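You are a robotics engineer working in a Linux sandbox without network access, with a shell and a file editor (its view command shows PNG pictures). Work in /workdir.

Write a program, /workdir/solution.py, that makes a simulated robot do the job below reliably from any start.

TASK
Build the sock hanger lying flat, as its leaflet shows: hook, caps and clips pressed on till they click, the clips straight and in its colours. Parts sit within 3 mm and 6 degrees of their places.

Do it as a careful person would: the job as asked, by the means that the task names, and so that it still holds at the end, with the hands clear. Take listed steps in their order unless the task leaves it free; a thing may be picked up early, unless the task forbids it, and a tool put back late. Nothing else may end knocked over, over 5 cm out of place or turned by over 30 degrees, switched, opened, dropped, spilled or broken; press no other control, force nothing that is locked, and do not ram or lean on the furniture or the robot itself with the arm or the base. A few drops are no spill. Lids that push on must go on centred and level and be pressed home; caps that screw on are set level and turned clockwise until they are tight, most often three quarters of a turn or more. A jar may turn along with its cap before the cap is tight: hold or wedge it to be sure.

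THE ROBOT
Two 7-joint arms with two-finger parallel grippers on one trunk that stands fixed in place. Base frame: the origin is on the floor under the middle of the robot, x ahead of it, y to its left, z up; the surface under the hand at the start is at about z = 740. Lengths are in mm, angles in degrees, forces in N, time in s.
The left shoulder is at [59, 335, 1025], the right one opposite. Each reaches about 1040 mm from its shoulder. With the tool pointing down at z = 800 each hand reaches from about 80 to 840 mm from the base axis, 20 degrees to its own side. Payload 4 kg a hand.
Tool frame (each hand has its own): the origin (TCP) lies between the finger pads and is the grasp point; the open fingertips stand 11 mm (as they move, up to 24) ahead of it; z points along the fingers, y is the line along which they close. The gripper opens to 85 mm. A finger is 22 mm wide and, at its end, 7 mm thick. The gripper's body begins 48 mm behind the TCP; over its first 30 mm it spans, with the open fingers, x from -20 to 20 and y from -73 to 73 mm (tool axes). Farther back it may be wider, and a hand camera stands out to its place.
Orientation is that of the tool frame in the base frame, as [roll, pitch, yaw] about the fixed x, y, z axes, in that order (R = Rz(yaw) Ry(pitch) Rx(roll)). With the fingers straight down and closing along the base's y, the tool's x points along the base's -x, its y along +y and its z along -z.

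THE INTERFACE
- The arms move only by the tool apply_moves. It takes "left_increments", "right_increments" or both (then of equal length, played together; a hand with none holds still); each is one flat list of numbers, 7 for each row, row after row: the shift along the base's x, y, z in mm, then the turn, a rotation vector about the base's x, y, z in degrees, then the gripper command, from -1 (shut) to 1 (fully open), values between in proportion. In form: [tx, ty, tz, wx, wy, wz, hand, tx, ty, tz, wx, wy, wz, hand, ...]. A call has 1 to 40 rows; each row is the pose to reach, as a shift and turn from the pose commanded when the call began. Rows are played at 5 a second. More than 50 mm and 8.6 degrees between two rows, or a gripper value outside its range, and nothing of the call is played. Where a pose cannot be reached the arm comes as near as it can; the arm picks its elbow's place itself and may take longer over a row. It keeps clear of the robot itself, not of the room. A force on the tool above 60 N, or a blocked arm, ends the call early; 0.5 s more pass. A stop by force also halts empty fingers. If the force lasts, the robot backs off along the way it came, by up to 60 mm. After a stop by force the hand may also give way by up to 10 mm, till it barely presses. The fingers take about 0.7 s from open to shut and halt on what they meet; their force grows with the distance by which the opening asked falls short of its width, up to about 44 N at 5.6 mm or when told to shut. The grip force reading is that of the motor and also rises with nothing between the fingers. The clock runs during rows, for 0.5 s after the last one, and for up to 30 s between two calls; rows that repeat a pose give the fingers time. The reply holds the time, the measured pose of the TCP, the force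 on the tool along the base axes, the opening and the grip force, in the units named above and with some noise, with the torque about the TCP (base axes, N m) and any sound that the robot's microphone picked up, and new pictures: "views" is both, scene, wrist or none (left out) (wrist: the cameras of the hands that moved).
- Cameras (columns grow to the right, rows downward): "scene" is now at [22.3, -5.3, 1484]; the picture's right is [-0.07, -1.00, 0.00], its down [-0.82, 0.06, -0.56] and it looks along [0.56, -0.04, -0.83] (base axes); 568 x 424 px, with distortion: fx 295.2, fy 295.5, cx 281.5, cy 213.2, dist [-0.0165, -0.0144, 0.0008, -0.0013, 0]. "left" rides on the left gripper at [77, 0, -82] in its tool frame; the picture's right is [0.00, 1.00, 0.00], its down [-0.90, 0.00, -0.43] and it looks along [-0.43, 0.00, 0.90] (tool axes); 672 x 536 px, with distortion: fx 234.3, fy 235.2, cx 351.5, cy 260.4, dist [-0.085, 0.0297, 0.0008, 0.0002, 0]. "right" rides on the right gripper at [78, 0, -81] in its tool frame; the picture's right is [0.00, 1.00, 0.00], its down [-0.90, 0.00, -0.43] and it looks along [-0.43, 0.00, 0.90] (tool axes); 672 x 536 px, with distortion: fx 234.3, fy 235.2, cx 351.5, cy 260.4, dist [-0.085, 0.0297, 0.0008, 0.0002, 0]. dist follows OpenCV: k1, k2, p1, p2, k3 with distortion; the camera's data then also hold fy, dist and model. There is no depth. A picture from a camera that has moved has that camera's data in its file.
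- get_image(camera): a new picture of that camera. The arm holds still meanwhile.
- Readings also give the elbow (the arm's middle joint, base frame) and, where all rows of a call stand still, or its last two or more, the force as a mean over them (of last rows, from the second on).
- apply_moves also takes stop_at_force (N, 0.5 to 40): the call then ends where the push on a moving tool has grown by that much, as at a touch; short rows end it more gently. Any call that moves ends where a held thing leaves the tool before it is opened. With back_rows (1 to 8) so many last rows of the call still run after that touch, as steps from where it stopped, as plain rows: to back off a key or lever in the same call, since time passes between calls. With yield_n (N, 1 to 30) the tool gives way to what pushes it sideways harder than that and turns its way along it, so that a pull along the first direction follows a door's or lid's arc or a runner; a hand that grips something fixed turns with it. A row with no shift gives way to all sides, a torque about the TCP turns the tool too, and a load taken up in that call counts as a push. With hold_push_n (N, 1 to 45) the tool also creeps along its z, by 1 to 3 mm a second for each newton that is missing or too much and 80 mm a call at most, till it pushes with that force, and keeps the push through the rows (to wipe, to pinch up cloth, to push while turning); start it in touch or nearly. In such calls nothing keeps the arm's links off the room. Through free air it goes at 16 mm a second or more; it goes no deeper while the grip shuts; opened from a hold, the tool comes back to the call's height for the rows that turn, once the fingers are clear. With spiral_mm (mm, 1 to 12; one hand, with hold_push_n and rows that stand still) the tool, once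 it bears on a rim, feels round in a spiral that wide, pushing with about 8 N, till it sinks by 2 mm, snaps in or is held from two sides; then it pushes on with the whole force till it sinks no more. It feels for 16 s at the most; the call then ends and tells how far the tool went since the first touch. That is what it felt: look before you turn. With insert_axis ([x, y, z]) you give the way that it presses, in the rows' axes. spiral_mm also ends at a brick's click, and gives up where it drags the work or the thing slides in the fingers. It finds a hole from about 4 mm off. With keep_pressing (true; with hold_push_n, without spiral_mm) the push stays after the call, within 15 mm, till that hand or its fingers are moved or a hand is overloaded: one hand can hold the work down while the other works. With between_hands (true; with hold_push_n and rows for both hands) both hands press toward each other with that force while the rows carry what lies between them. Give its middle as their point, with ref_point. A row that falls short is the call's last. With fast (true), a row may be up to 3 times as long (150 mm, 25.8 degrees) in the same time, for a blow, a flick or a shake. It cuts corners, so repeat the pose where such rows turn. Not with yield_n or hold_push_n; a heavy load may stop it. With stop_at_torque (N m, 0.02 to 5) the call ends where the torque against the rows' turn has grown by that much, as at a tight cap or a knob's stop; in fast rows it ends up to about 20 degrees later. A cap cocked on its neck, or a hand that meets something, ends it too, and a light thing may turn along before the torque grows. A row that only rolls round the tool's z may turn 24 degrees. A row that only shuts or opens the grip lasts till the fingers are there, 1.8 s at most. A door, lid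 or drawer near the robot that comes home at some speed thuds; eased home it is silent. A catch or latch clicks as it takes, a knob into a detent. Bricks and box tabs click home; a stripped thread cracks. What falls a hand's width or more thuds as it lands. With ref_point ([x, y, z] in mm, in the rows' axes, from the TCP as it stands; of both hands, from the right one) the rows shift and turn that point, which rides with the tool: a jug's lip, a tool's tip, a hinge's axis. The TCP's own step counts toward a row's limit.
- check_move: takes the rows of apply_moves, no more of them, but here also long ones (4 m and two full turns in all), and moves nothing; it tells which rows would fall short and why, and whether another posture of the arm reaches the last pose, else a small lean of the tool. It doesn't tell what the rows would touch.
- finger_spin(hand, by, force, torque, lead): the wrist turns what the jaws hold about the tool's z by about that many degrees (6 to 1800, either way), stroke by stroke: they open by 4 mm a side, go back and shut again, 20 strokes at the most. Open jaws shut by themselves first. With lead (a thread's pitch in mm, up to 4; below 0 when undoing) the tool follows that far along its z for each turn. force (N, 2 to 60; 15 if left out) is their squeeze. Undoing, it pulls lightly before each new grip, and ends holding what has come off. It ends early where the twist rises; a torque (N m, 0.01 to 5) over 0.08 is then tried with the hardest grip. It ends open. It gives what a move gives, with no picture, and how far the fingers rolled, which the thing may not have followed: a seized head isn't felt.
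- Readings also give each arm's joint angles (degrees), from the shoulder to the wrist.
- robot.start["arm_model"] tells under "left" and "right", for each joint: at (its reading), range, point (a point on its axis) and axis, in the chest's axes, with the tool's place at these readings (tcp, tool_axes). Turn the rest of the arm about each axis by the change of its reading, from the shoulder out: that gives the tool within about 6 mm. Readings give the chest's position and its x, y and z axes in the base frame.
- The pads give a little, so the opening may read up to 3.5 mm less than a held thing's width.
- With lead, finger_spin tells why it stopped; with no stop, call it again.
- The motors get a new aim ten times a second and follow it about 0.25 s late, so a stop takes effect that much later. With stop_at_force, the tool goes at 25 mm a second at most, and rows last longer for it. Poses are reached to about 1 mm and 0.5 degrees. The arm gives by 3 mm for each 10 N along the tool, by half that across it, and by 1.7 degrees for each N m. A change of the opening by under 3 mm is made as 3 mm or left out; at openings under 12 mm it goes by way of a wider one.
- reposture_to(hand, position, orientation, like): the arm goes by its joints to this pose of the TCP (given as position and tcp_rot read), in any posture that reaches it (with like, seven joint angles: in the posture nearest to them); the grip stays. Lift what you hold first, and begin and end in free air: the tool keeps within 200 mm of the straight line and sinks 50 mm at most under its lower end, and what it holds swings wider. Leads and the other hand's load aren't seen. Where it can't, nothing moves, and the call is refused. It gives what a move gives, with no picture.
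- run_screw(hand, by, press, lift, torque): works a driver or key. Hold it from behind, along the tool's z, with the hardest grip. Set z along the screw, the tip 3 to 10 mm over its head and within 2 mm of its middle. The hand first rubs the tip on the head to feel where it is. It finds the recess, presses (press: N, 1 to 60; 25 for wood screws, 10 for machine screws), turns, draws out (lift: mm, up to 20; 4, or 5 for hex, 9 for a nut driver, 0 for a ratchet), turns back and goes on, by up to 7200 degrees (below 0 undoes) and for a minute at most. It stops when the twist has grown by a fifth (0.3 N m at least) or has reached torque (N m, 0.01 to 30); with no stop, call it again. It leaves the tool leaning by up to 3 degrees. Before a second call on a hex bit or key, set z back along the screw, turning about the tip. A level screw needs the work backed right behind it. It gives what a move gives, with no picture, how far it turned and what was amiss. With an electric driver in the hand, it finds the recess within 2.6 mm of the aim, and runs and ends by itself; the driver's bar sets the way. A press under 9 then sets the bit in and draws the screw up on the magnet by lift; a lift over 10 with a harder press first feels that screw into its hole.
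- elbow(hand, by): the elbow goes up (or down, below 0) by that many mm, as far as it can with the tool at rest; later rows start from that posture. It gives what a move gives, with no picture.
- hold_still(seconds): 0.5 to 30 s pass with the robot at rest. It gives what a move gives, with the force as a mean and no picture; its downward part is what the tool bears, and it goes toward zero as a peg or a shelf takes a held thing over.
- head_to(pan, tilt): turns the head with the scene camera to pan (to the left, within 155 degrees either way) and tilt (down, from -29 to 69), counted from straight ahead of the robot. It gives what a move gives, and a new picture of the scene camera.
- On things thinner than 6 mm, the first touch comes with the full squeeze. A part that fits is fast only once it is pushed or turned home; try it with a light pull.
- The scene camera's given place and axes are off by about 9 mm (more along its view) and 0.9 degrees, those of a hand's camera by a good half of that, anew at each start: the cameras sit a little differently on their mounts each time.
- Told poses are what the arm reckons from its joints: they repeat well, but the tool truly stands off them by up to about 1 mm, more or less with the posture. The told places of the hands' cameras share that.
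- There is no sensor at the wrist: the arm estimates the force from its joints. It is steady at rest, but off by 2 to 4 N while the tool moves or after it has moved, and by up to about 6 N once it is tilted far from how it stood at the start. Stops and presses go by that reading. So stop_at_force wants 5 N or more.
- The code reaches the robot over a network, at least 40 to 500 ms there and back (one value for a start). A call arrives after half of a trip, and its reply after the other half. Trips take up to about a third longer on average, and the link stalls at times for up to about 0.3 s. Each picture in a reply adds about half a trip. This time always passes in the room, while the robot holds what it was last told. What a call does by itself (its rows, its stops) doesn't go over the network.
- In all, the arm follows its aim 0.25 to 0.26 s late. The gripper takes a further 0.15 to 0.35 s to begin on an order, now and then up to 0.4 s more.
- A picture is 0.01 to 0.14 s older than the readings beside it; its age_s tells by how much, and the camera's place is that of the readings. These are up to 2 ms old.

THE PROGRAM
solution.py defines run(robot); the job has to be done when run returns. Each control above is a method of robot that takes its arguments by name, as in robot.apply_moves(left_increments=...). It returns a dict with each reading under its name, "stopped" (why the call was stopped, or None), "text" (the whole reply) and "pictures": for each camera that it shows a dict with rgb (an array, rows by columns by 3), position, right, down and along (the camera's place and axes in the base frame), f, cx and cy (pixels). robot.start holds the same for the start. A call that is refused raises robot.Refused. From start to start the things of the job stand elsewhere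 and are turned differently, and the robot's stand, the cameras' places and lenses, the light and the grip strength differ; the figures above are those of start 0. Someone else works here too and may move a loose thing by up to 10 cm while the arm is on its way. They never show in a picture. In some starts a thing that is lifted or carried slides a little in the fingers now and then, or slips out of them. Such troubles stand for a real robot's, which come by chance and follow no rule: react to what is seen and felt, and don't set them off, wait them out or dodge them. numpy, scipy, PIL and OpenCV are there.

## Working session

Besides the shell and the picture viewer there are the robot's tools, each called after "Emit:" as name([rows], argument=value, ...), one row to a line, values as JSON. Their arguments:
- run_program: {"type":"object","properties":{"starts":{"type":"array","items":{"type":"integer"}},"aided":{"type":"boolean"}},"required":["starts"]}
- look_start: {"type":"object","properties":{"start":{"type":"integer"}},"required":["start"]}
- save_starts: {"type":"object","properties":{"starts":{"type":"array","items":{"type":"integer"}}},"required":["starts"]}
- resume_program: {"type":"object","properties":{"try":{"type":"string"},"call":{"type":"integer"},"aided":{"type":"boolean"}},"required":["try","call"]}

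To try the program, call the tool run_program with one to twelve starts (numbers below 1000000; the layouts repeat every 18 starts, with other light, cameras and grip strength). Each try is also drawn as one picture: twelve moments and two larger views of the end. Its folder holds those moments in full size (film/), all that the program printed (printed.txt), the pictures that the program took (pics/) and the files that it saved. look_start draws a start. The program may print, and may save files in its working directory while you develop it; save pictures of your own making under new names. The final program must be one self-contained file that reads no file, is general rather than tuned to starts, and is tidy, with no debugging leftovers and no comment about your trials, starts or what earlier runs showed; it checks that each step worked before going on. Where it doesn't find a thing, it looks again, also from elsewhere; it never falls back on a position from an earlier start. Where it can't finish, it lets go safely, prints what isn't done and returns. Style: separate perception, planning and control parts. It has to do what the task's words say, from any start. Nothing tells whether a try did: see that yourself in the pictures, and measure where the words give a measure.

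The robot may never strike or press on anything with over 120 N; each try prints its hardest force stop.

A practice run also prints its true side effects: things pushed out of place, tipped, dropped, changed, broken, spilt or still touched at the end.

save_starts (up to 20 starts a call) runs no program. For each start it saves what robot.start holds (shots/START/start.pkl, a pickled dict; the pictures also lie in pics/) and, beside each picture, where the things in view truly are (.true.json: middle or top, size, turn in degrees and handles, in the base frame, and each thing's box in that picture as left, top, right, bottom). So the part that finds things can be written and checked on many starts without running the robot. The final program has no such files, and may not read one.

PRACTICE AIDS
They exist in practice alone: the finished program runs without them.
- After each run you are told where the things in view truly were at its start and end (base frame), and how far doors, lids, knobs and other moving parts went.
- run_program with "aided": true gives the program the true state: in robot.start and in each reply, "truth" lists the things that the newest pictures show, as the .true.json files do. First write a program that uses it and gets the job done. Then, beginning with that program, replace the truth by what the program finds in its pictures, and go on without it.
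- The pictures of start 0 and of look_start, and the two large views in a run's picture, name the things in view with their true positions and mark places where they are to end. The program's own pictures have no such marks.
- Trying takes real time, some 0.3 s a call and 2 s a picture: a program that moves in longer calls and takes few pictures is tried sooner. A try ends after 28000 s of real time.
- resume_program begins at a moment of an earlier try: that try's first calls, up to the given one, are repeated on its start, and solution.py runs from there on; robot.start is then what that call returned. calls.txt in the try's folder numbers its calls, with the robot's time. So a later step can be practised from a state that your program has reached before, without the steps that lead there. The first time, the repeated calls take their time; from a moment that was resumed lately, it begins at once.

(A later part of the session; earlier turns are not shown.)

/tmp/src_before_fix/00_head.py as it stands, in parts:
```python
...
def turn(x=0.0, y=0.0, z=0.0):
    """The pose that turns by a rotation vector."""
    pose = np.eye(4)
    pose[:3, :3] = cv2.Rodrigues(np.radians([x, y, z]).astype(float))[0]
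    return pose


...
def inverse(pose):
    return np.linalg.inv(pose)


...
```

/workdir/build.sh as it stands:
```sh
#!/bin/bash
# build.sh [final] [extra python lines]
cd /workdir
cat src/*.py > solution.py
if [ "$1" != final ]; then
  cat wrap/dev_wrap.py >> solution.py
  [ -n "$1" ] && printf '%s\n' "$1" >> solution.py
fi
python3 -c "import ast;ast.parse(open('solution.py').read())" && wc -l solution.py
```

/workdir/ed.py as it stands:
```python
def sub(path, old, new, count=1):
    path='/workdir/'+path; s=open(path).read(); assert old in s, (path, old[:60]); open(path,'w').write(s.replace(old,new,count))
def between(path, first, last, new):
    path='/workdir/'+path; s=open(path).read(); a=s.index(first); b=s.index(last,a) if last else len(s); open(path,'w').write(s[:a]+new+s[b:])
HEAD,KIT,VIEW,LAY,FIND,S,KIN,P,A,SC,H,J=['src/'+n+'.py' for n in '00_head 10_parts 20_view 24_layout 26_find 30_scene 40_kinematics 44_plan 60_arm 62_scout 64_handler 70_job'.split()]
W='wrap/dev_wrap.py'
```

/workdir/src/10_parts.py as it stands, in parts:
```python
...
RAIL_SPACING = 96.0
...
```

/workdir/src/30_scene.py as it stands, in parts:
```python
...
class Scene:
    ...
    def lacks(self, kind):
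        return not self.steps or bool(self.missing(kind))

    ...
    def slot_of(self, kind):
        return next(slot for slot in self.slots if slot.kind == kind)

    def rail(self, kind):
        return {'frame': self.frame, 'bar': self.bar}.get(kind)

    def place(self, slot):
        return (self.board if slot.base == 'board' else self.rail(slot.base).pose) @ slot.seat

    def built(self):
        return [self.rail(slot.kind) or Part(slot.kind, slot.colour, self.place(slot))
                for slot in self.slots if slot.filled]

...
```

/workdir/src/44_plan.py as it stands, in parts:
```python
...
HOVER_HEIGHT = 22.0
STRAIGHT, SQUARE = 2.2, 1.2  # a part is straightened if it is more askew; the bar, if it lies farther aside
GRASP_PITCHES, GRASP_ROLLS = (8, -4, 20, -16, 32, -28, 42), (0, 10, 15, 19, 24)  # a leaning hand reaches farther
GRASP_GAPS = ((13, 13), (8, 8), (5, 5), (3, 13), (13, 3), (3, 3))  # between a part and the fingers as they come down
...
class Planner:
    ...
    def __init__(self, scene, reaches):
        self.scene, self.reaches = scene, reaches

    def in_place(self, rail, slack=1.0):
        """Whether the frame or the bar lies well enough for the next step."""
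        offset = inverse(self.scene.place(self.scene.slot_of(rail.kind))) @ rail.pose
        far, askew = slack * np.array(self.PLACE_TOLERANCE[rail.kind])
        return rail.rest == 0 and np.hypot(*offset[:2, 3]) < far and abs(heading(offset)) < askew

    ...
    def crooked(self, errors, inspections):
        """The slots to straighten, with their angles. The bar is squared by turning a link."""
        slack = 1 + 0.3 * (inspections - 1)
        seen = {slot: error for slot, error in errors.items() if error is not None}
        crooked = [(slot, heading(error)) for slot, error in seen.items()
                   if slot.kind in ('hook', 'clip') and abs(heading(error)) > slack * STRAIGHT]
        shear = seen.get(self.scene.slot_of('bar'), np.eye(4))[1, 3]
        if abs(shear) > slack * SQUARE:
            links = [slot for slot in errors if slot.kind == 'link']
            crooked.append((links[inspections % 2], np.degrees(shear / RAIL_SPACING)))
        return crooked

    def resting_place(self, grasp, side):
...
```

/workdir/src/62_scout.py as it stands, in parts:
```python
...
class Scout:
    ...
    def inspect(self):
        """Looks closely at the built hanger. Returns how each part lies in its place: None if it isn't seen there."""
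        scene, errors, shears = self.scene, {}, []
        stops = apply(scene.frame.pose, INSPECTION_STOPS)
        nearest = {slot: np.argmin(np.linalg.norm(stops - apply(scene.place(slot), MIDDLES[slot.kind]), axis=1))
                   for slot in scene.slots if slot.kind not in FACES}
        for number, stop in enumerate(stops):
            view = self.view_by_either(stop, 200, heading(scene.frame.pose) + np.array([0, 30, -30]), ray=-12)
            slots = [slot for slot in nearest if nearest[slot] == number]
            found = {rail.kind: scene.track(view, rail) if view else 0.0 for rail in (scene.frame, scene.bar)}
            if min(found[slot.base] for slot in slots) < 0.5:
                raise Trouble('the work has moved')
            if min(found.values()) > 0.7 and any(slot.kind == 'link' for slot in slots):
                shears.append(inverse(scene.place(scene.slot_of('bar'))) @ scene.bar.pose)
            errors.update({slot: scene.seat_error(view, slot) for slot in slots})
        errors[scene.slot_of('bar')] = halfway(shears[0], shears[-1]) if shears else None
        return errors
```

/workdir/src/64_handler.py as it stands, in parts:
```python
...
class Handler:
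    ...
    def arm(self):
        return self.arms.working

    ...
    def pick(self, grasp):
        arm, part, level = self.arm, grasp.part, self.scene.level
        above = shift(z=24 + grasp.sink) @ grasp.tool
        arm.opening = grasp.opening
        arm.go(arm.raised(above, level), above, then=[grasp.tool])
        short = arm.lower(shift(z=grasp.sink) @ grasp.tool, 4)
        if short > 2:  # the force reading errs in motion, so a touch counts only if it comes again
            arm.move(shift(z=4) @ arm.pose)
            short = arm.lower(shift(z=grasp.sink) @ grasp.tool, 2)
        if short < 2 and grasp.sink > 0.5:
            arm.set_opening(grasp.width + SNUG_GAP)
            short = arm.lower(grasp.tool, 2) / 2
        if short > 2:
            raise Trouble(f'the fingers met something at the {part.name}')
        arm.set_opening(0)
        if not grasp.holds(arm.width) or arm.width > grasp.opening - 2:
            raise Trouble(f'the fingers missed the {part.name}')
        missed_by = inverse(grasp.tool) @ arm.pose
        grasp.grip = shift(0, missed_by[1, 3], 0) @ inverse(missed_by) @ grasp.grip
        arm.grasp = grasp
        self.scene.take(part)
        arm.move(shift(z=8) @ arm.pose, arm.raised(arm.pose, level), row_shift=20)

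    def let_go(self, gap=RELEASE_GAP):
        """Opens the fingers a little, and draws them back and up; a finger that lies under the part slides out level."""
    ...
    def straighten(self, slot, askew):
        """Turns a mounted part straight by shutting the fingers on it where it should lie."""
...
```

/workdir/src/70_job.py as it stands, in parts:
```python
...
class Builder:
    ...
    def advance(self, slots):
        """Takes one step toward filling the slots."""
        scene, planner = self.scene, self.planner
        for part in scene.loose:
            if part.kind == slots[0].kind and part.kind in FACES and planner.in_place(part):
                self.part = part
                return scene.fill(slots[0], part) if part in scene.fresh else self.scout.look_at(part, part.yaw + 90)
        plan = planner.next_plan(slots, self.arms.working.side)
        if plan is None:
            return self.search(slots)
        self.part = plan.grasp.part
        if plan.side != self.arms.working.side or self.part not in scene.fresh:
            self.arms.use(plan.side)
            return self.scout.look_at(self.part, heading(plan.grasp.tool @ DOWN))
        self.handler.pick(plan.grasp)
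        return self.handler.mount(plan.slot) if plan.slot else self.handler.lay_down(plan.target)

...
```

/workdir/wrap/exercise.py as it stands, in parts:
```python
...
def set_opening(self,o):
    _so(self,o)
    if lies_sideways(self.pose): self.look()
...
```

```bash
cd /workdir && python3 - <<'E'
from ed import *
sub(P,'''        shear = seen.get(self.scene.slot_of('bar'), np.eye(4))[1, 3]
        if abs(shear) > slack * SQUARE:
            links = [slot for slot in errors if slot.kind == 'link']
            crooked.append((links[inspections % 2], np.degrees(shear / RAIL_SPACING)))
        return crooked
''','''        return crooked + self.squaring(seen.get(self.scene.slot_of('bar'), np.eye(4)), slack * SQUARE)

    def squaring(self, offset, limit):
        """The link to turn and its angle, if the bar has swung aside on both of its links: each link in turn."""
        if self.scene.lacks('link') or abs(offset[1, 3]) < limit:
            return []
        link = next(self.links)
        return [(link, np.degrees(np.arctan2(offset[1, 3], RAIL_SPACING - offset[0, 3])))]
''')
sub(P,'''        """The slots to straighten, with their angles. The bar is squared by turning a link."""''','''        """The slots to straighten, with their angles."""''')
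sub(P,'''        self.scene, self.reaches = scene, reaches
''','''        self.scene, self.reaches = scene, reaches
        self.links = itertools.cycle(slot for slot in scene.slots if slot.kind == 'link')
''')
sub(P,'''        offset = inverse(self.scene.place(self.scene.slot_of(rail.kind))) @ rail.pose
''','''        offset = self.scene.offset(rail)
''')
sub(P,'''STRAIGHT, SQUARE = 2.2, 1.2  # a part is straightened if it is more askew; the bar, if it lies farther aside
''','''STRAIGHT = 2.2  # a part that is more askew is straightened
SQUARE, SQUARE_ENOUGH = 1.2, 5.0  # how far aside the bar may lie at the end, and while parts are mounted
''')
sub(S,'''    def built(self):''','''    def offset(self, rail):
        """How the frame or the bar lies in the axes of its place."""
        return inverse(self.place(self.slot_of(rail.kind))) @ rail.pose

    def built(self):''')
sub(SC,"shears.append(inverse(scene.place(scene.slot_of('bar'))) @ scene.bar.pose)","shears.append(scene.offset(scene.bar))")
sub(H,'''        arm.set_opening(0)
        self.let_go()

    def mount''','''        arm.set_opening(0)
        if slot.kind == 'link':
            self.scene.bar.pose = self.scene.place(self.scene.slot_of('bar'))
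        self.let_go()

    def mount''')
sub(J,'''        self.part = plan.grasp.part
        if plan.side''','''        for link, askew in planner.squaring(scene.offset(scene.bar), SQUARE_ENOUGH) if plan.slot and scene.bar else ():
            scene.fresh = []
            return self.handler.straighten(link, askew)
        self.part = plan.grasp.part
        if plan.side''')
E
grep -n "def squaring_holds" -A8 src/44_plan.py; cat src/40_kinematics.py
```

```text
84:def squaring_holds(kind, askew):
85-    """Holds from which shutting the fingers turns a part straight."""
86-    along, height, width = SQUARING_HOLDS[kind]
87-    lever = abs(along) + 11 + (RAIL_SPACING / 2 if kind == 'link' else 0)
88-    opening = min(FULL_OPENING, width + 8 + 2 * lever * np.sin(np.radians(abs(askew))))
89-    return [Hold(fingers_on((along, 0, height), pitch, width), opening) for pitch in MOUNT_PITCHES]
90-
91-
92-def sits_well(error):


# ======================================================================================
# Planning: the arm's reach and the room
# ======================================================================================

CAMERA_IN_TOOL = np.array([77.0, 0.0, -82.0])
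WRIST_IN_TOOL = np.array([0.0, 0.0, -310.0])
HAND_BALLS = np.array([  # x, y, z in the tool frame and radius
    [0, 0, 5, 22], [0, 30, -20, 22], [0, -30, -20, 22], [0, 52, -60, 23], [0, -52, -60, 23],
    [0, 0, -90, 42], [77, 0, -92, 34], [0, 0, -150, 48], [0, 0, -230, 48], [0, 0, -310, 55]], float)
ELBOW_RADIUS = 80.0
JOINT_MARGIN = np.array([8.0, 6.0, 8.0, 3.0, 8.0, 4.0, 8.0])
LEAST_ELBOW_BEND, LEAST_WRIST_BEND = 18.0, 14.0
JOINT_STIFFNESS = np.array([930.0] * 4 + [415.0] * 3)  # N m per radian
GIVE_ALONG, GIVE_ACROSS, GIVE_AROUND = 0.32, 0.06, 1.2  # of the hand itself: mm per N, and degrees per N m
ROW_SHIFT, ROW_TURN = 45.0, 8.0


class Kinematics:
    """One arm's joints, and how they move when the tool is led along a path."""

    def __init__(self, start, side):
        model, chest = start['arm_model'][side], np.array(start['chest position'])
        self.zero = np.array(model['at'], float)
        self.points = np.array(model['point']) + chest
        self.axes = np.array(model['axis']) / np.linalg.norm(model['axis'], axis=1)[:, None]
        self.cross = np.array([np.cross(np.eye(3), axis) for axis in self.axes])
        self.tool = shift(*(np.array(model['tcp']) + chest))
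        self.tool[:3, :3] = Rotation.from_matrix(np.array(model['tool_axes']).T).as_matrix()
        limits = np.array(model['range'])
        self.low, self.high = limits[:, 0] + JOINT_MARGIN, limits[:, 1] - JOINT_MARGIN
        self.low[3], self.low[5] = LEAST_ELBOW_BEND, LEAST_WRIST_BEND
        self.shoulder = self.points[1]

    def forward(self, joints):
        """The tool's pose, a point on each joint's axis, and the Jacobian (m and rad)."""
        angles = np.radians(joints - self.zero)[:, None, None]
        turns = np.eye(3) + np.sin(angles) * self.cross + (1 - np.cos(angles)) * self.cross @ self.cross
        pose, points, axes = np.eye(4), np.empty((7, 3)), np.empty((7, 3))
        for i, (point, rotation) in enumerate(zip(self.points, turns)):
            points[i], axes[i] = pose[:3, :3] @ point + pose[:3, 3], pose[:3, :3] @ self.axes[i]
            pose[:3, :3] = pose[:3, :3] @ rotation
            pose[:3, 3] = points[i] - pose[:3, :3] @ point
        pose = pose @ self.tool
        return pose, points, np.vstack([np.cross(axes, pose[:3, 3] - points).T / 1000, axes.T])

    def follow(self, joints, goal):
        """The joints after the least motion that brings the tool to a near pose, or None."""
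        for _ in range(8):
            pose, _, jacobian = self.forward(joints)
            twist = goal[:3, :3] @ pose[:3, :3].T
            error = np.r_[(goal[:3, 3] - pose[:3, 3]) / 1000, (twist - twist.T)[[2, 0, 1], [1, 2, 0]] / 2]
            if np.abs(error).max() < 1e-3:
                return joints
            step = np.linalg.solve(jacobian @ jacobian.T + 1e-5 * np.eye(6), error)
            joints = joints + np.degrees(jacobian.T @ step)
        return None

    def give(self, joints, lever):
        """The shift and turn that have to be asked of the tool for each newton of push down at a lever."""
        pose, _, jacobian = self.forward(joints)
        torque, along = np.cross(lever / 1000, -UP), -pose[2, 2] * pose[:3, 2]
        motion = jacobian @ (jacobian.T @ np.r_[-UP, torque] / JOINT_STIFFNESS)
        return (motion[:3] * 1000 + GIVE_ALONG * along - GIVE_ACROSS * (UP + along),
                np.degrees(motion[3:]) + GIVE_AROUND * torque)

    def swivel(self, joints):
        """How far the elbow has swung to the left of its highest place."""
        points = self.forward(joints)[1]
        reach = points[5] - points[1]
        left = np.cross(UP, reach)
        top = np.cross(reach, left)
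        elbow = points[3] - points[1]
        return np.degrees(np.arctan2(elbow @ left / np.linalg.norm(left), elbow @ top / np.linalg.norm(top)))

    def with_swivel(self, joints, swivel):
        """The joints that hold the tool still while the elbow swings to this angle, or None."""
        pose = self.forward(joints)[0]
        for _ in range(30):
            now = self.swivel(joints)
            if abs(swivel - now) < 1:
                return joints
            idle = np.linalg.svd(self.forward(joints)[2])[2][-1]
            step = (swivel - now) / (self.swivel(joints + idle) - now)
            joints = self.follow(joints + idle * np.clip(step, -10, 10), pose)
            if joints is None:
                break
        return None

    def path(self, joints, start, goal, row_shift=ROW_SHIFT):
        """Evenly spaced poses to the goal, turning the way round that the wrist allows."""
        yaws = [heading(pose @ DOWN) for pose in (start, goal)]
        tilts = [rotation_vector(turn(z=-yaw) @ pose @ DOWN) for yaw, pose in zip(yaws, (start, goal))]
        reaches = [apply(pose, WRIST_IN_TOOL) - self.shoulder for pose in (start, goal)]
        swing = wrap(np.degrees(np.arctan2(reaches[1][1], reaches[1][0]) - np.arctan2(reaches[0][1], reaches[0][0])))
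        sense = -np.sign(self.axes[6] @ self.tool[:3, 2])
        spin = wrap(yaws[1] - yaws[0])
        if abs(spin) > 20:
            spin = min((spin - 360, spin, spin + 360), key=lambda s: abs(joints[6] + sense * (s - swing)))
        travel = goal[:3, 3] - start[:3, 3]
        count = int(np.ceil(max(1, np.linalg.norm(travel) / row_shift,
                                (abs(spin) + np.linalg.norm(tilts[1] - tilts[0])) / ROW_TURN)))
        return [shift(*(start[:3, 3] + s * travel)) @ turn(z=yaws[0] + s * spin)
                @ turn(*(tilts[0] + s * (tilts[1] - tilts[0]))) @ DOWN for s in np.arange(1, count + 1) / count]

    def rehearse(self, joints, goals, room, spare=0.0):
        """The joints after passing through the goals, or None if a limit or the room is in the way."""
        pose = self.forward(joints)[0]
        low, high = np.minimum(self.low + spare, joints - 2), np.maximum(self.high - spare, joints + 2)
        least = min(spare, self.clearance(joints, room) - 2)
        for goal in goals:
            for pose in self.path(joints, pose, goal):
                joints = self.follow(joints, pose)
                if joints is None or np.any(joints < low) or np.any(joints > high):
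                    return None
                if self.clearance(joints, room) < least:
                    return None
        return joints

    def clearance(self, joints, room):
        pose, points, _ = self.forward(joints)
        balls = np.vstack([np.c_[apply(pose, HAND_BALLS[:, :3]), HAND_BALLS[:, 3]],
                           np.c_[[(points[3] + points[5]) / 2, points[3]], [ELBOW_RADIUS] * 2],
                           np.c_[apply(pose, room.load), np.zeros(len(room.load))]])
        return room.clearance(balls[:, :3], balls[:, 3])


@dataclass
class Room:
    """What an arm has to keep clear of: the walls at the table's sides, the leaflet and the other hand."""
    middle: float = 0.0
    half_width: float = 500.0
    leaflet: np.ndarray = None  # the middle of its lower edge; x points to its back, y along the edge
    leaflet_width: float = TABLE_WIDTH
    other_hand: np.ndarray = None
    load: np.ndarray = field(default_factory=lambda: np.zeros((0, 3)))  # points of a held part, in the tool frame

    def clearance(self, centres, radii):
        gaps = self.half_width - np.abs(centres[:, 1] - self.middle)
        if self.other_hand is not None:
            apart = centres - self.other_hand
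            gaps = np.minimum(gaps, np.linalg.norm(np.c_[apart[:, :2], np.minimum(apart[:, 2], 0)], axis=1) - 110)
        if self.leaflet is not None:
            x, y, z = apply(inverse(self.leaflet), centres).T
            lean = np.radians(LEAFLET_LEAN)
            outside = np.array([z * np.sin(lean) - x * np.cos(lean), np.abs(y) - self.leaflet_width / 2,
                                z - LEAFLET_HEIGHT * np.cos(lean)])
            gaps = np.minimum(gaps, np.linalg.norm(np.maximum(outside, 0), axis=0))
        return float((gaps - radii).min() - 6)


class Reach:
    """Finds the ways by which one arm gets to poses."""
    SWING_HEIGHT = 880.0  # the elbow is swung only with the hand this high
    LONGEST, EASY = 718.0, (460.0, 650.0)  # distances from the shoulder to the wrist

    def __init__(self, kinematics, side):
        self.kinematics, self.outward = kinematics, 1 if side == 'left' else -1
        self.room, self.known = Room(), {}
        self.neutral = shift(500, 260 * self.outward, self.SWING_HEIGHT) @ tool_axes(0, 0)
        joints = kinematics.zero
        for pose in kinematics.path(joints, kinematics.tool, self.neutral):
            joints = kinematics.with_swivel(kinematics.follow(joints, pose), 0)
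        self.postures = [kinematics.with_swivel(joints, swivel) for swivel in (0, 15, -15)]

    @property
    def parking(self):
        """Where the hand waits while the other works."""
        aside = min(400, self.outward * self.room.middle + self.room.half_width - 140)
        return shift(250, self.outward * aside, 1000) @ tool_axes(0, 0)

    def set_room(self, **changes):
        self.room, self.known = replace(self.room, **changes), {}

    def stretch(self, wrists):
        return np.linalg.norm(wrists - self.kinematics.shoulder, axis=-1)

    def strain(self, wrists):
        """How far wrist places lie outside the easy range."""
        stretch = self.stretch(wrists)
        return np.maximum(0, np.maximum(self.EASY[0] - stretch, stretch - self.EASY[1]))

    def allows(self, pose, rise=50.0):
        """Whether the hand can come down to a pose from above."""
        if self.stretch(apply(pose, WRIST_IN_TOOL)) > self.LONGEST:
            return False
        key = (*np.round(pose[:3, 3] / 3), *np.round(pose[:3, :3] * 40).ravel(), rise)
            self.known[key] = any(self.kinematics.rehearse(joints, [shift(z=rise) @ pose, pose], self.room, 4) is not None
                                  for joints in self.postures)

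    def route(self, joints, goals, then, load):
        """Legs to the goals, from which the arm can then go on, or None.

        A leg is a list of poses, and the joints to which the elbow is swung before it or None.
        """
        kinematics, room = self.kinematics, replace(self.room, load=load)

        def onward(joints, legs, swivels):
            for swivel in swivels:
                start = joints if swivel is None else kinematics.with_swivel(joints, swivel)
                if start is None or kinematics.clearance(start, room) < min(0, kinematics.clearance(joints, room)):
                    continue
                end = kinematics.rehearse(start, legs[0] + (then if len(legs) == 1 else []), room)
                if end is None or swivel is None and len(legs) == 1 and abs(kinematics.swivel(end)) > 30:
                    continue
                rest = onward(end, legs[1:], (None, 0, 15, -15, 30, -30)) if len(legs) > 1 else []
                if rest is not None:
                    return [(None if swivel is None else start, legs[0])] + rest
            return None

        pose = kinematics.forward(joints)[0]
        high = at_height(pose, max(pose[2, 3], self.SWING_HEIGHT))
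        for legs in ([goals], [[high], goals], [[self.neutral], goals], [[high], [self.neutral], goals]):
            route = onward(joints, legs, [None])
            if route:
                return route
        return None

    def viewpoints(self, point, gap, yaw, pitch, roll=0.0, ray=-27.0):
        """Poses from which the camera sees a point from that far, along a ray that many degrees off the fingers."""
        outward = np.r_[(point - self.kinematics.shoulder)[:2], 0]
        for lean in (0, 10, -10, 20, -20, 30):
            axes = turn(*np.cross(outward, UP) * lean / np.linalg.norm(outward)) @ tool_axes(yaw, pitch, roll)
            sight = CAMERA_IN_TOOL + gap * np.array([np.sin(np.radians(ray)), 0, np.cos(np.radians(ray))])
            yield shift(*(point - apply(axes, sight))) @ axes
```

```bash
cd /workdir && ./build.sh 'MOST_TROUBLES = 14; MOST_STEPS = 160' && python3 t_sim.py '[11,12]' | tail -5
```

```text
2569 solution.py
11 done 26 plans 7 transfers 3 switches 3s
12 done 29 plans 10 transfers 5 switches 4s
```

Emit:
run_program(starts=[11,12,13,14], aided=true)

```text
start 11: the program ran to its end; ended at 870 s after 538 calls; force stops 0; side effects: none; picture: runs/024_start11/film.png
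truly, at the start (base frame, mm): white hanger frame middle [615.0, -65.0, 760.0], turned -90.0 degrees; teal hanger bar middle [429.0, -65.0, 760.0], turned -90.0 degrees; grey hanger link middle [635.0, 223.0, 755.0], turned -27.0 degrees; grey hanger link middle [685.0, -491.0, 755.0], turned -12.0 degrees; teal hanger hook middle [705.0, -319.0, 756.0], turned -120.0 degrees; black press cap middle [683.0, 106.0, 755.0], turned 109.0 degrees; black press cap middle [713.0, 223.0, 755.0], turned -40.0 degrees; black press cap middle [751.0, -68.0, 746.0], turned 177.0 degrees; black press cap middle [754.0, -442.0, 746.0], turned -154.0 degrees; red hanger clip middle [431.0, 300.0, 756.0], turned 110.0 degrees; yellow hanger clip middle [585.0, -297.0, 756.0], turned 163.0 degrees; blue hanger clip middle [515.0, 127.0, 756.0], turned 73.0 degrees; blue hanger clip middle [566.0, -370.0, 756.0], turned -77.0 degrees; yellow hanger clip middle [579.0, -490.0, 756.0], turned 164.0 degrees; red hanger clip middle [388.0, 385.0, 753.0], turned -122.0 degrees; blue hanger clip middle [441.0, -270.0, 756.0], turned -102.0 degrees
truly, at the end (base frame, mm): white hanger frame middle [627.0, -66.0, 760.0], turned -91.0 degrees; teal hanger bar middle [510.0, -65.0, 761.0], turned -91.0 degrees; grey hanger link middle [556.0, 85.0, 766.0], turned -91.0 degrees; grey hanger link middle [551.0, -215.0, 766.0], turned -90.0 degrees; teal hanger hook middle [685.0, -67.0, 756.0], turned -91.0 degrees; black press cap middle [605.0, 85.0, 770.0], turned 107.0 degrees; black press cap middle [508.0, 85.0, 770.0], turned -41.0 degrees; black press cap middle [599.0, -215.0, 770.0], turned 175.0 degrees; black press cap middle [503.0, -215.0, 770.0], turned -155.0 degrees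; red hanger clip middle [566.0, -180.0, 756.0], turned -91.0 degrees; yellow hanger clip middle [567.0, -133.0, 756.0], turned -91.0 degrees; blue hanger clip middle [569.0, -42.0, 756.0], turned -91.0 degrees; blue hanger clip middle [470.0, -179.0, 756.0], turned -91.0 degrees; yellow hanger clip middle [471.0, -87.0, 756.0], turned -91.0 degrees; red hanger clip middle [473.0, 5.0, 756.0], turned -90.0 degrees; blue hanger clip middle [568.0, -88.0, 756.0], turned -91.0 degrees
The sock hanger is built.

start 12: the program ran to its end; ended at 997 s after 603 calls; force stops 0; side effects: none; picture: runs/024_start12/film.png
truly, at the start (base frame, mm): white hanger frame middle [665.0, -15.0, 760.0], turned -90.0 degrees; teal hanger bar middle [479.0, -15.0, 760.0], turned -90.0 degrees; grey hanger link middle [769.0, 138.0, 755.0], turned 118.0 degrees; grey hanger link middle [702.0, -443.0, 755.0], turned -155.0 degrees; teal hanger hook middle [772.0, -129.0, 756.0], turned 95.0 degrees; black press cap middle [901.0, 228.0, 746.0], turned 83.0 degrees; black press cap middle [662.0, 182.0, 755.0], turned 168.0 degrees; black press cap middle [706.0, -335.0, 755.0], turned -87.0 degrees; black press cap middle [809.0, -333.0, 746.0], turned -88.0 degrees; red hanger clip middle [423.0, 158.0, 749.0], turned -89.0 degrees; yellow hanger clip middle [449.0, -236.0, 756.0], turned 128.0 degrees; blue hanger clip middle [605.0, 77.0, 756.0], turned -5.0 degrees; blue hanger clip middle [573.0, -74.0, 756.0], turned -167.0 degrees; yellow hanger clip middle [515.0, -332.0, 756.0], turned -67.0 degrees; red hanger clip middle [573.0, 349.0, 756.0], turned 79.0 degrees; blue hanger clip middle [508.0, -432.0, 756.0], turned -60.0 degrees
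truly, at the end (base frame, mm): white hanger frame middle [673.0, -15.0, 760.0], turned -90.0 degrees; teal hanger bar middle [556.0, -15.0, 761.0], turned -90.0 degrees; grey hanger link middle [600.0, 135.0, 766.0], turned 90.0 degrees; grey hanger link middle [599.0, -166.0, 766.0], turned -90.0 degrees; teal hanger hook middle [731.0, -16.0, 756.0], turned -90.0 degrees; black press cap middle [647.0, -165.0, 770.0], turned 82.0 degrees; black press cap middle [648.0, 135.0, 770.0], turned 168.0 degrees; black press cap middle [551.0, -165.0, 770.0], turned -88.0 degrees; black press cap middle [551.0, 135.0, 770.0], turned -88.0 degrees; red hanger clip middle [517.0, -85.0, 756.0], turned -90.0 degrees; yellow hanger clip middle [614.0, 54.0, 756.0], turned -90.0 degrees; blue hanger clip middle [614.0, 8.0, 756.0], turned -91.0 degrees; blue hanger clip middle [614.0, -38.0, 756.0], turned -91.0 degrees; yellow hanger clip middle [517.0, -38.0, 756.0], turned -90.0 degrees; red hanger clip middle [614.0, 100.0, 756.0], turned -90.0 degrees; blue hanger clip middle [517.0, -130.0, 756.0], turned -91.0 degrees
Trouble: the fingers met something at the yellow clip
Trouble: the fingers missed the blue clip
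The sock hanger is built.

start 13: the program ran to its end; ended at 1043 s after 527 calls; force stops 0; side effects: none; picture: runs/024_start13/film.png
truly, at the start (base frame, mm): white hanger frame middle [613.0, -75.0, 760.0], turned -80.0 degrees; teal hanger bar middle [473.0, -71.0, 760.0], turned -72.0 degrees; grey hanger link middle [750.0, 2.0, 755.0], turned -154.0 degrees; grey hanger link middle [719.0, -542.0, 755.0], turned -25.0 degrees; teal hanger hook middle [703.0, -345.0, 756.0], turned -125.0 degrees; black press cap middle [700.0, 303.0, 755.0], turned 64.0 degrees; black press cap middle [808.0, 291.0, 746.0], turned -160.0 degrees; black press cap middle [716.0, -162.0, 755.0], turned -173.0 degrees; black press cap middle [714.0, -217.0, 755.0], turned 8.0 degrees; red hanger clip middle [479.0, 201.0, 756.0], turned -120.0 degrees; yellow hanger clip middle [458.0, -392.0, 756.0], turned -121.0 degrees; blue hanger clip middle [648.0, 142.0, 756.0], turned 72.0 degrees; blue hanger clip middle [580.0, -420.0, 756.0], turned -90.0 degrees; yellow hanger clip middle [548.0, -541.0, 756.0], turned -69.0 degrees; red hanger clip middle [581.0, 204.0, 756.0], turned 100.0 degrees; blue hanger clip middle [541.0, -313.0, 756.0], turned -41.0 degrees
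truly, at the end (base frame, mm): white hanger frame middle [677.0, -117.0, 760.0], turned -89.0 degrees; teal hanger bar middle [559.0, -120.0, 761.0], turned -89.0 degrees; grey hanger link middle [599.0, 31.0, 766.0], turned -89.0 degrees; grey hanger link middle [607.0, -269.0, 766.0], turned -88.0 degrees; teal hanger hook middle [735.0, -115.0, 756.0], turned -88.0 degrees; black press cap middle [648.0, 32.0, 770.0], turned 65.0 degrees; black press cap middle [551.0, 30.0, 770.0], turned -160.0 degrees; black press cap middle [558.0, -270.0, 770.0], turned -171.0 degrees; black press cap middle [655.0, -268.0, 770.0], turned 10.0 degrees; red hanger clip middle [620.0, -234.0, 756.0], turned -89.0 degrees; yellow hanger clip middle [619.0, -188.0, 756.0], turned -89.0 degrees; blue hanger clip middle [524.0, -236.0, 756.0], turned -89.0 degrees; blue hanger clip middle [617.0, -96.0, 756.0], turned -89.0 degrees; yellow hanger clip middle [520.0, -98.0, 756.0], turned -88.0 degrees; red hanger clip middle [615.0, -4.0, 756.0], turned -88.0 degrees; blue hanger clip middle [618.0, -142.0, 756.0], turned -88.0 degrees
Trouble: the left arm finds no way
The sock hanger is built.

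start 14: the program ran to its end; ended at 1289 s after 628 calls; force stops 0; side effects: none; picture: runs/024_start14/film.png
truly, at the start (base frame, mm): white hanger frame middle [715.0, -13.0, 760.0], turned -89.0 degrees; teal hanger bar middle [471.0, 79.0, 757.0], turned 84.0 degrees; grey hanger link middle [770.0, 229.0, 755.0], turned 69.0 degrees; grey hanger link middle [781.0, -423.0, 755.0], turned 123.0 degrees; teal hanger hook middle [736.0, -238.0, 756.0], turned -116.0 degrees; black press cap middle [717.0, 420.0, 755.0], turned -44.0 degrees; black press cap middle [752.0, 372.0, 755.0], turned 122.0 degrees; black press cap middle [819.0, -334.0, 755.0], turned 95.0 degrees; black press cap middle [903.0, -295.0, 746.0], turned 21.0 degrees; red hanger clip middle [549.0, 228.0, 756.0], turned 179.0 degrees; yellow hanger clip middle [518.0, -206.0, 756.0], turned -31.0 degrees; blue hanger clip middle [648.0, 124.0, 756.0], turned -9.0 degrees; blue hanger clip middle [625.0, -209.0, 756.0], turned -50.0 degrees; yellow hanger clip middle [503.0, -460.0, 755.0], turned 35.0 degrees; red hanger clip middle [515.0, 379.0, 756.0], turned 140.0 degrees; blue hanger clip middle [602.0, -119.0, 756.0], turned -135.0 degrees
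truly, at the end (base frame, mm): white hanger frame middle [726.0, -8.0, 760.0], turned -89.0 degrees; teal hanger bar middle [609.0, -10.0, 761.0], turned -89.0 degrees; grey hanger link middle [650.0, 140.0, 766.0], turned 91.0 degrees; grey hanger link middle [655.0, -160.0, 766.0], turned 91.0 degrees; teal hanger hook middle [784.0, -8.0, 756.0], turned -90.0 degrees; black press cap middle [607.0, -160.0, 770.0], turned -43.0 degrees; black press cap middle [601.0, 140.0, 770.0], turned 123.0 degrees; black press cap middle [703.0, -159.0, 770.0], turned 96.0 degrees; black press cap middle [698.0, 141.0, 770.0], turned 21.0 degrees; red hanger clip middle [665.0, 106.0, 756.0], turned -89.0 degrees; yellow hanger clip middle [666.0, 60.0, 756.0], turned -90.0 degrees; blue hanger clip middle [572.0, -126.0, 756.0], turned -89.0 degrees; blue hanger clip middle [667.0, -32.0, 756.0], turned -89.0 degrees; yellow hanger clip middle [570.0, 12.0, 756.0], turned -89.0 degrees; red hanger clip middle [569.0, 58.0, 756.0], turned -89.0 degrees; blue hanger clip middle [568.0, 104.0, 756.0], turned -89.0 degrees
Trouble: the fingers missed the teal bar
The sock hanger is built.
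```

```bash
cd /workdir && for s in 12 13 14; do echo "== $s"; ./sm 024_start$s 0 60 | cut -c1-150; done
```

```text
== 12

100:yellow clip r0 [593 -1 748 h-3] [y-3 p8 r-0] w18 o44)
105: !! TROUBLE the fingers met something at the yellow clip
127:blue clip r0 [580 -105 748 h-76] [y-76 p8 r-0] w18 o44) -> [640 -219 748 h0]
152:blue clip r0 [608 110 748 h85] [y-94 p8 r-0] w15 o31) -> [688 -267 748 h0]
179:yellow clip r0 [538 -196 748 h-131] [y48 p8 r-0] w18 o44) -> [647 -336 748 h-30]
204:yellow clip r0 [593 -1 748 h-3] [y-3 p8 r-0] w18 o44) -> [748 -195 748 h0]
227:teal hook r0 [806 -125 748 h-174] [y5 p8 r-0] w51 o77) -> [518 -99 748 h0]
252:teal hook r0 [517 -98 748 h0] [y0 p12 r-0] w15 o31) -> <the hook>
270: > press_with_fingertips <the hook>
297:teal bar r0 [475 -15 748 h-0] [y90 p8 r-0] w27 o53) -> [542 -14 748 h-0]
328:grey link r0 [702 -442 748 h114] [y-65 p8 r-0] w12 o38) -> [706 -435 748 h0]
353:grey link r0 [706 -434 748 h0] [y0 p12 r-0] w12 o28) -> <the right link>
393:grey link r0 [769 137 748 h28] [y28 p8 r-0] w12 o38) -> [706 224 748 h0]
416:grey link r0 [706 224 748 h-0] [y-0 p12 r-0] w12 o28) -> <the left link>
456:black cap r0 [662 182 748 h0] [y-0 p12 r-0] w16 o32) -> <the frame's left cap>
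491:black cap r0 [901 227 739 h0] [y-0 p28 r-0] w16 o32) -> <the frame's right cap>
528:black cap r0 [705 -334 748 h0] [y-0 p12 r-0] w16 o32) -> <the bar's right cap>
563:black cap r0 [808 -333 739 h0] [y-0 p12 r-0] w16 o32) -> <the bar's left cap>
598:blue clip r0 [640 -219 748 h-0] [y-0 p12 r-0] w18 o34) -> <the frame's clip 4>
634:yellow clip r0 [645 -335 748 h-29] [y-29 p12 r-0] w18 o34) -> <the frame's clip 5>
671:red clip r0 [600 -426 748 h-80] [y-80 p12 r-0] w18 o34) -> <the frame's clip 6>
706:blue clip r0 [687 -266 748 h0] [y0 p12 r-0] w18 o34)
710: !! TROUBLE the fingers missed the blue clip
735:yellow clip r0 [422 -256 748 h-141] [y-141 p12 r-0] w18 o34) -> <the frame's clip 2>
770:blue clip r0 [733 -336 748 h-3] [y-3 p12 r-0] w18 o34) -> <the frame's clip 3>
809:red clip r0 [540 355 748 h169] [y169 p12 r-0] w18 o34) -> <the frame's clip 1>
845:red clip r0 [435 346 748 h106] [y106 p12 r-0] w18 o34) -> <the bar's clip 2>
881:yellow clip r0 [546 -319 748 h23] [y23 p12 r-0] w18 o34) -> <the bar's clip 4>
916:blue clip r0 [536 -415 748 h29] [y29 p12 r-0] w18 o34) -> <the bar's clip 6>
953:red clip r1 [430 125 748 h-89 t90] [y-89 p0 r-0] w14 o40) -> [468 206 754 h90 t36]
977:red clip r0 [464 208 748 h89] [y89 p12 r-0] w18 o34) -> <the bar's clip 5>
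1013:blue clip r0 [511 437 739 h-7] [y172 p-16 r-0] w15 o31) -> [664 404 748 h0]
1038:blue clip r0 [663 404 748 h0] [y0 p12 r-0] w18 o34) -> <the bar's clip 1>
1075:yellow clip r0 [749 -196 748 h0] [y0 p12 r-0] w18 o34) -> <the bar's clip 3>
1141:INSPECTED hook 0 0 h-0; left link 0 1 h-0; frame's left cap 0 0 h0; frame's clip 1 0 0 h0; frame's clip 2 0 0 h-0; frame's clip 3 0 -0 h-0; right
1142:> straighten <the left link> 1
1193:INSPECTED hook 0 0 h-0; left link -0 0 h0; frame's left cap 0 0 h0; frame's clip 1 0 0 h0; frame's clip 2 0 -0 h-0; frame's clip 3 0 -0 h-0; righ
1197:END 603 calls 997 s; cpu 85
== 13

93:blue clip r0 [563 -287 h49] [y49 p8 r-0] w18 o44) -> [604 -319 h-0]
118:white frame r0 [588 -79 h9] [y99 p8 r-0] w18 o44) -> [640 -115 h-0]
151:teal hook r0 [674 -325 h-35] [y-35 p12 r-0] w15 o31) -> <the hook>
172: > press_with_fingertips <the hook>
199:teal bar r0 [469 -71 h18] [y-71 p8 r-0] w27 o53) -> [545 -118 h0]
230:grey link r0 [749 1 h-64] [y-64 p12 r-0] w12 o28) -> <the left link>
270:grey link r0 [719 -541 h64] [y64 p8 r-0] w12 o38) -> [706 -535 h-0]
293:grey link r0 [706 -536 h0] [y0 p12 r-0] w12 o28) -> <the right link>
333:black cap r0 [714 -217 h0] [y-0 p12 r-0] w16 o32) -> <the frame's right cap>
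368:black cap r0 [716 -162 h0] [y-0 p12 r-0] w16 o26) -> <the bar's right cap>
404:black cap r0 [700 302 h0] [y-0 p12 r-0] w16 o32) -> <the frame's left cap>
439:black cap r0 [808 289 740 h0] [y-0 p12 r-0] w16 o32) -> <the bar's left cap>
476:red clip r0 [548 198 h-170] [y-170 p12 r-0] w18 o34) -> <the frame's clip 1>
515:blue clip r0 [616 151 h162] [y162 p12 r-0] w18 o34)
516: !! TROUBLE the left arm finds no way
541:yellow clip r0 [506 114 h-16] [y-16 p12 r-0] w18 o34) -> <the frame's clip 2>
577:red clip r0 [509 183 h-29] [y-29 p12 r-0] w18 o34) -> <the frame's clip 6>
612:blue clip r0 [605 -319 h0] [y0 p12 r-0] w18 o34) -> <the frame's clip 4>
647:yellow clip r0 [487 -410 h-31] [y-31 p4 r-0] w18 o34) -> <the frame's clip 5>
683:blue clip r0 [614 -420 h-0] [y-0 p12 r-0] w18 o34) -> <the frame's clip 3>
718:red clip r0 [658 -469 h1] [y1 p12 r-0] w18 o34) -> <the bar's clip 5>
753:yellow clip r0 [526 -451 h-0] [y-0 p12 r-0] w18 o34) -> <the bar's clip 4>
788:yellow clip r0 [580 -529 h20] [y20 p12 r-0] w18 o34) -> <the bar's clip 3>
824:red clip r0 [490 294 h-30] [y-30 p4 r-0] w18 o34) -> <the bar's clip 2>
860:blue clip r0 [601 361 739 h42 t12] [y42 p32 r-0] w19 o45) -> [544 148 h-0]
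883:blue clip r0 [545 148 h0] [y0 p12 r-0] w18 o34) -> <the bar's clip 1>
921:blue clip r0 [616 151 h162] [y162 p12 r-0] w18 o34) -> <the bar's clip 6>
992:INSPECTED hook 0 0 h0; left link 0 2 h-2; frame's left cap 0 0 h-0; frame's clip 1 0 0 h0; frame's clip 2 0 -0 h-0; frame's clip 3 0 -0 h-0; right
993:> straighten <the left link> 2
1046:INSPECTED hook 0 0 h0; left link -0 0 h-0; frame's left cap 0 0 h-0; frame's clip 1 0 0 h0; frame's clip 2 0 0 h-0; frame's clip 3 0 -0 h-0; righ
1052:END 527 calls 1043 s; cpu 64
== 14

111:yellow clip r0 [636 49 748 h87] [y87 p8 r-0] w18 o44) -> [692 -264 748 h0]
134:blue clip r0 [653 157 748 h80] [y80 p20 r-0] w18 o44) -> [740 -312 748 h0]
157:blue clip r0 [625 -142 748 h-44] [y-44 p8 r-0] w18 o44) -> [693 -372 748 h0]
180:blue clip r0 [649 -186 748 h40] [y40 p8 r-0] w18 o44) -> [631 -217 748 h0]
206:white frame r0 [724 56 748 h-0] [y-90 p8 r-0] w18 o44) -> [689 -12 748 h0]
238:teal hook r0 [704 -221 748 h-26] [y-26 p12 r-0] w15 o31) -> <the hook>
255: > press_with_fingertips <the hook>
283:teal bar r0 [477 78 746 h173 t10] [y-96 p8 r-0] w28 o54)
287: !! TROUBLE the fingers missed the teal bar
309:teal bar r0 [460 81 739 h179] [y-90 p8 r-0] w27 o43) -> [593 -12 748 h1]
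340:grey link r0 [769 229 748 h158] [y-21 p12 r-0] w12 o28) -> <the left link>
381:grey link r0 [781 -421 748 h32] [y32 p8 r-0] w12 o38) -> [735 -420 748 h0]
404:grey link r0 [735 -420 748 h0] [y0 p12 r-0] w12 o28) -> <the right link>
445:black cap r0 [818 -333 748 h0] [y-0 p12 r-0] w16 o32) -> <the frame's right cap>
480:black cap r0 [902 -294 739 h0] [y-0 p28 r-0] w16 o32) -> <the frame's left cap>
516:black cap r0 [751 372 748 h0] [y-0 p12 r-0] w16 o32) -> <the bar's left cap>
552:black cap r0 [715 420 748 h0] [y-0 p12 r-0] w16 o32) -> <the bar's right cap>
587:red clip r0 [547 193 748 h-91] [y-91 p12 r-0] w18 o34) -> <the frame's clip 1>
624:blue clip r0 [574 467 748 h101] [y101 p12 r-0] w18 o34) -> <the frame's clip 3>
706:red clip r0 [659 291 748 h0] [y0 p12 r-0] w18 o34) -> <the frame's clip 6>
742:yellow clip r0 [692 -264 748 h0] [y0 p12 r-0] w18 o34) -> <the frame's clip 5>
777:blue clip r0 [632 -218 748 h1] [y1 p12 r-0] w18 o34) -> <the frame's clip 4>
812:yellow clip r0 [535 -176 748 h59] [y59 p12 r-0] w18 o34) -> <the frame's clip 2>
847:blue clip r0 [740 -312 748 h0] [y0 p12 r-0] w18 o34) -> <the bar's clip 6>
882:yellow clip r0 [622 -326 748 h30] [y30 p12 r-0] w18 o34) -> <the bar's clip 4>
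918:blue clip r0 [693 -372 748 h1] [y1 p12 r-0] w18 o34) -> <the bar's clip 1>
954:red clip r0 [492 353 748 h-129] [y-129 p12 r-0] w18 o34) -> <the bar's clip 2>
995:red clip r0 [647 -422 754 h97 t10] [y97 p8 r-0] w18 o44) -> [694 -432 748 h0]
1018:red clip r0 [695 -432 748 h0] [y0 p12 r-0] w18 o34) -> <the bar's clip 5>
1053:yellow clip r0 [484 -431 751 h125 t20] [y-54 p8 r-0] w21 o47) -> [550 -219 748 h-59]
1080:yellow clip r0 [549 -219 748 h-60] [y-60 p12 r-0] w18 o34) -> <the bar's clip 3>
1147:INSPECTED hook 0 0 h-1; left link 0 1 h-0; frame's left cap 0 0 h0; frame's clip 1 0 0 h-0; frame's clip 2 0 0 h-0; frame's clip 3 0 -0 h0; right
1148:> straighten <the left link> 0
1199:INSPECTED hook 0 0 h-1; left link 0 0 h0; frame's left cap 0 0 h-0; frame's clip 1 0 0 h-0; frame's clip 2 0 0 h-0; frame's clip 3 0 -0 h0; right
1203:END 628 calls 1288 s; cpu 85
```

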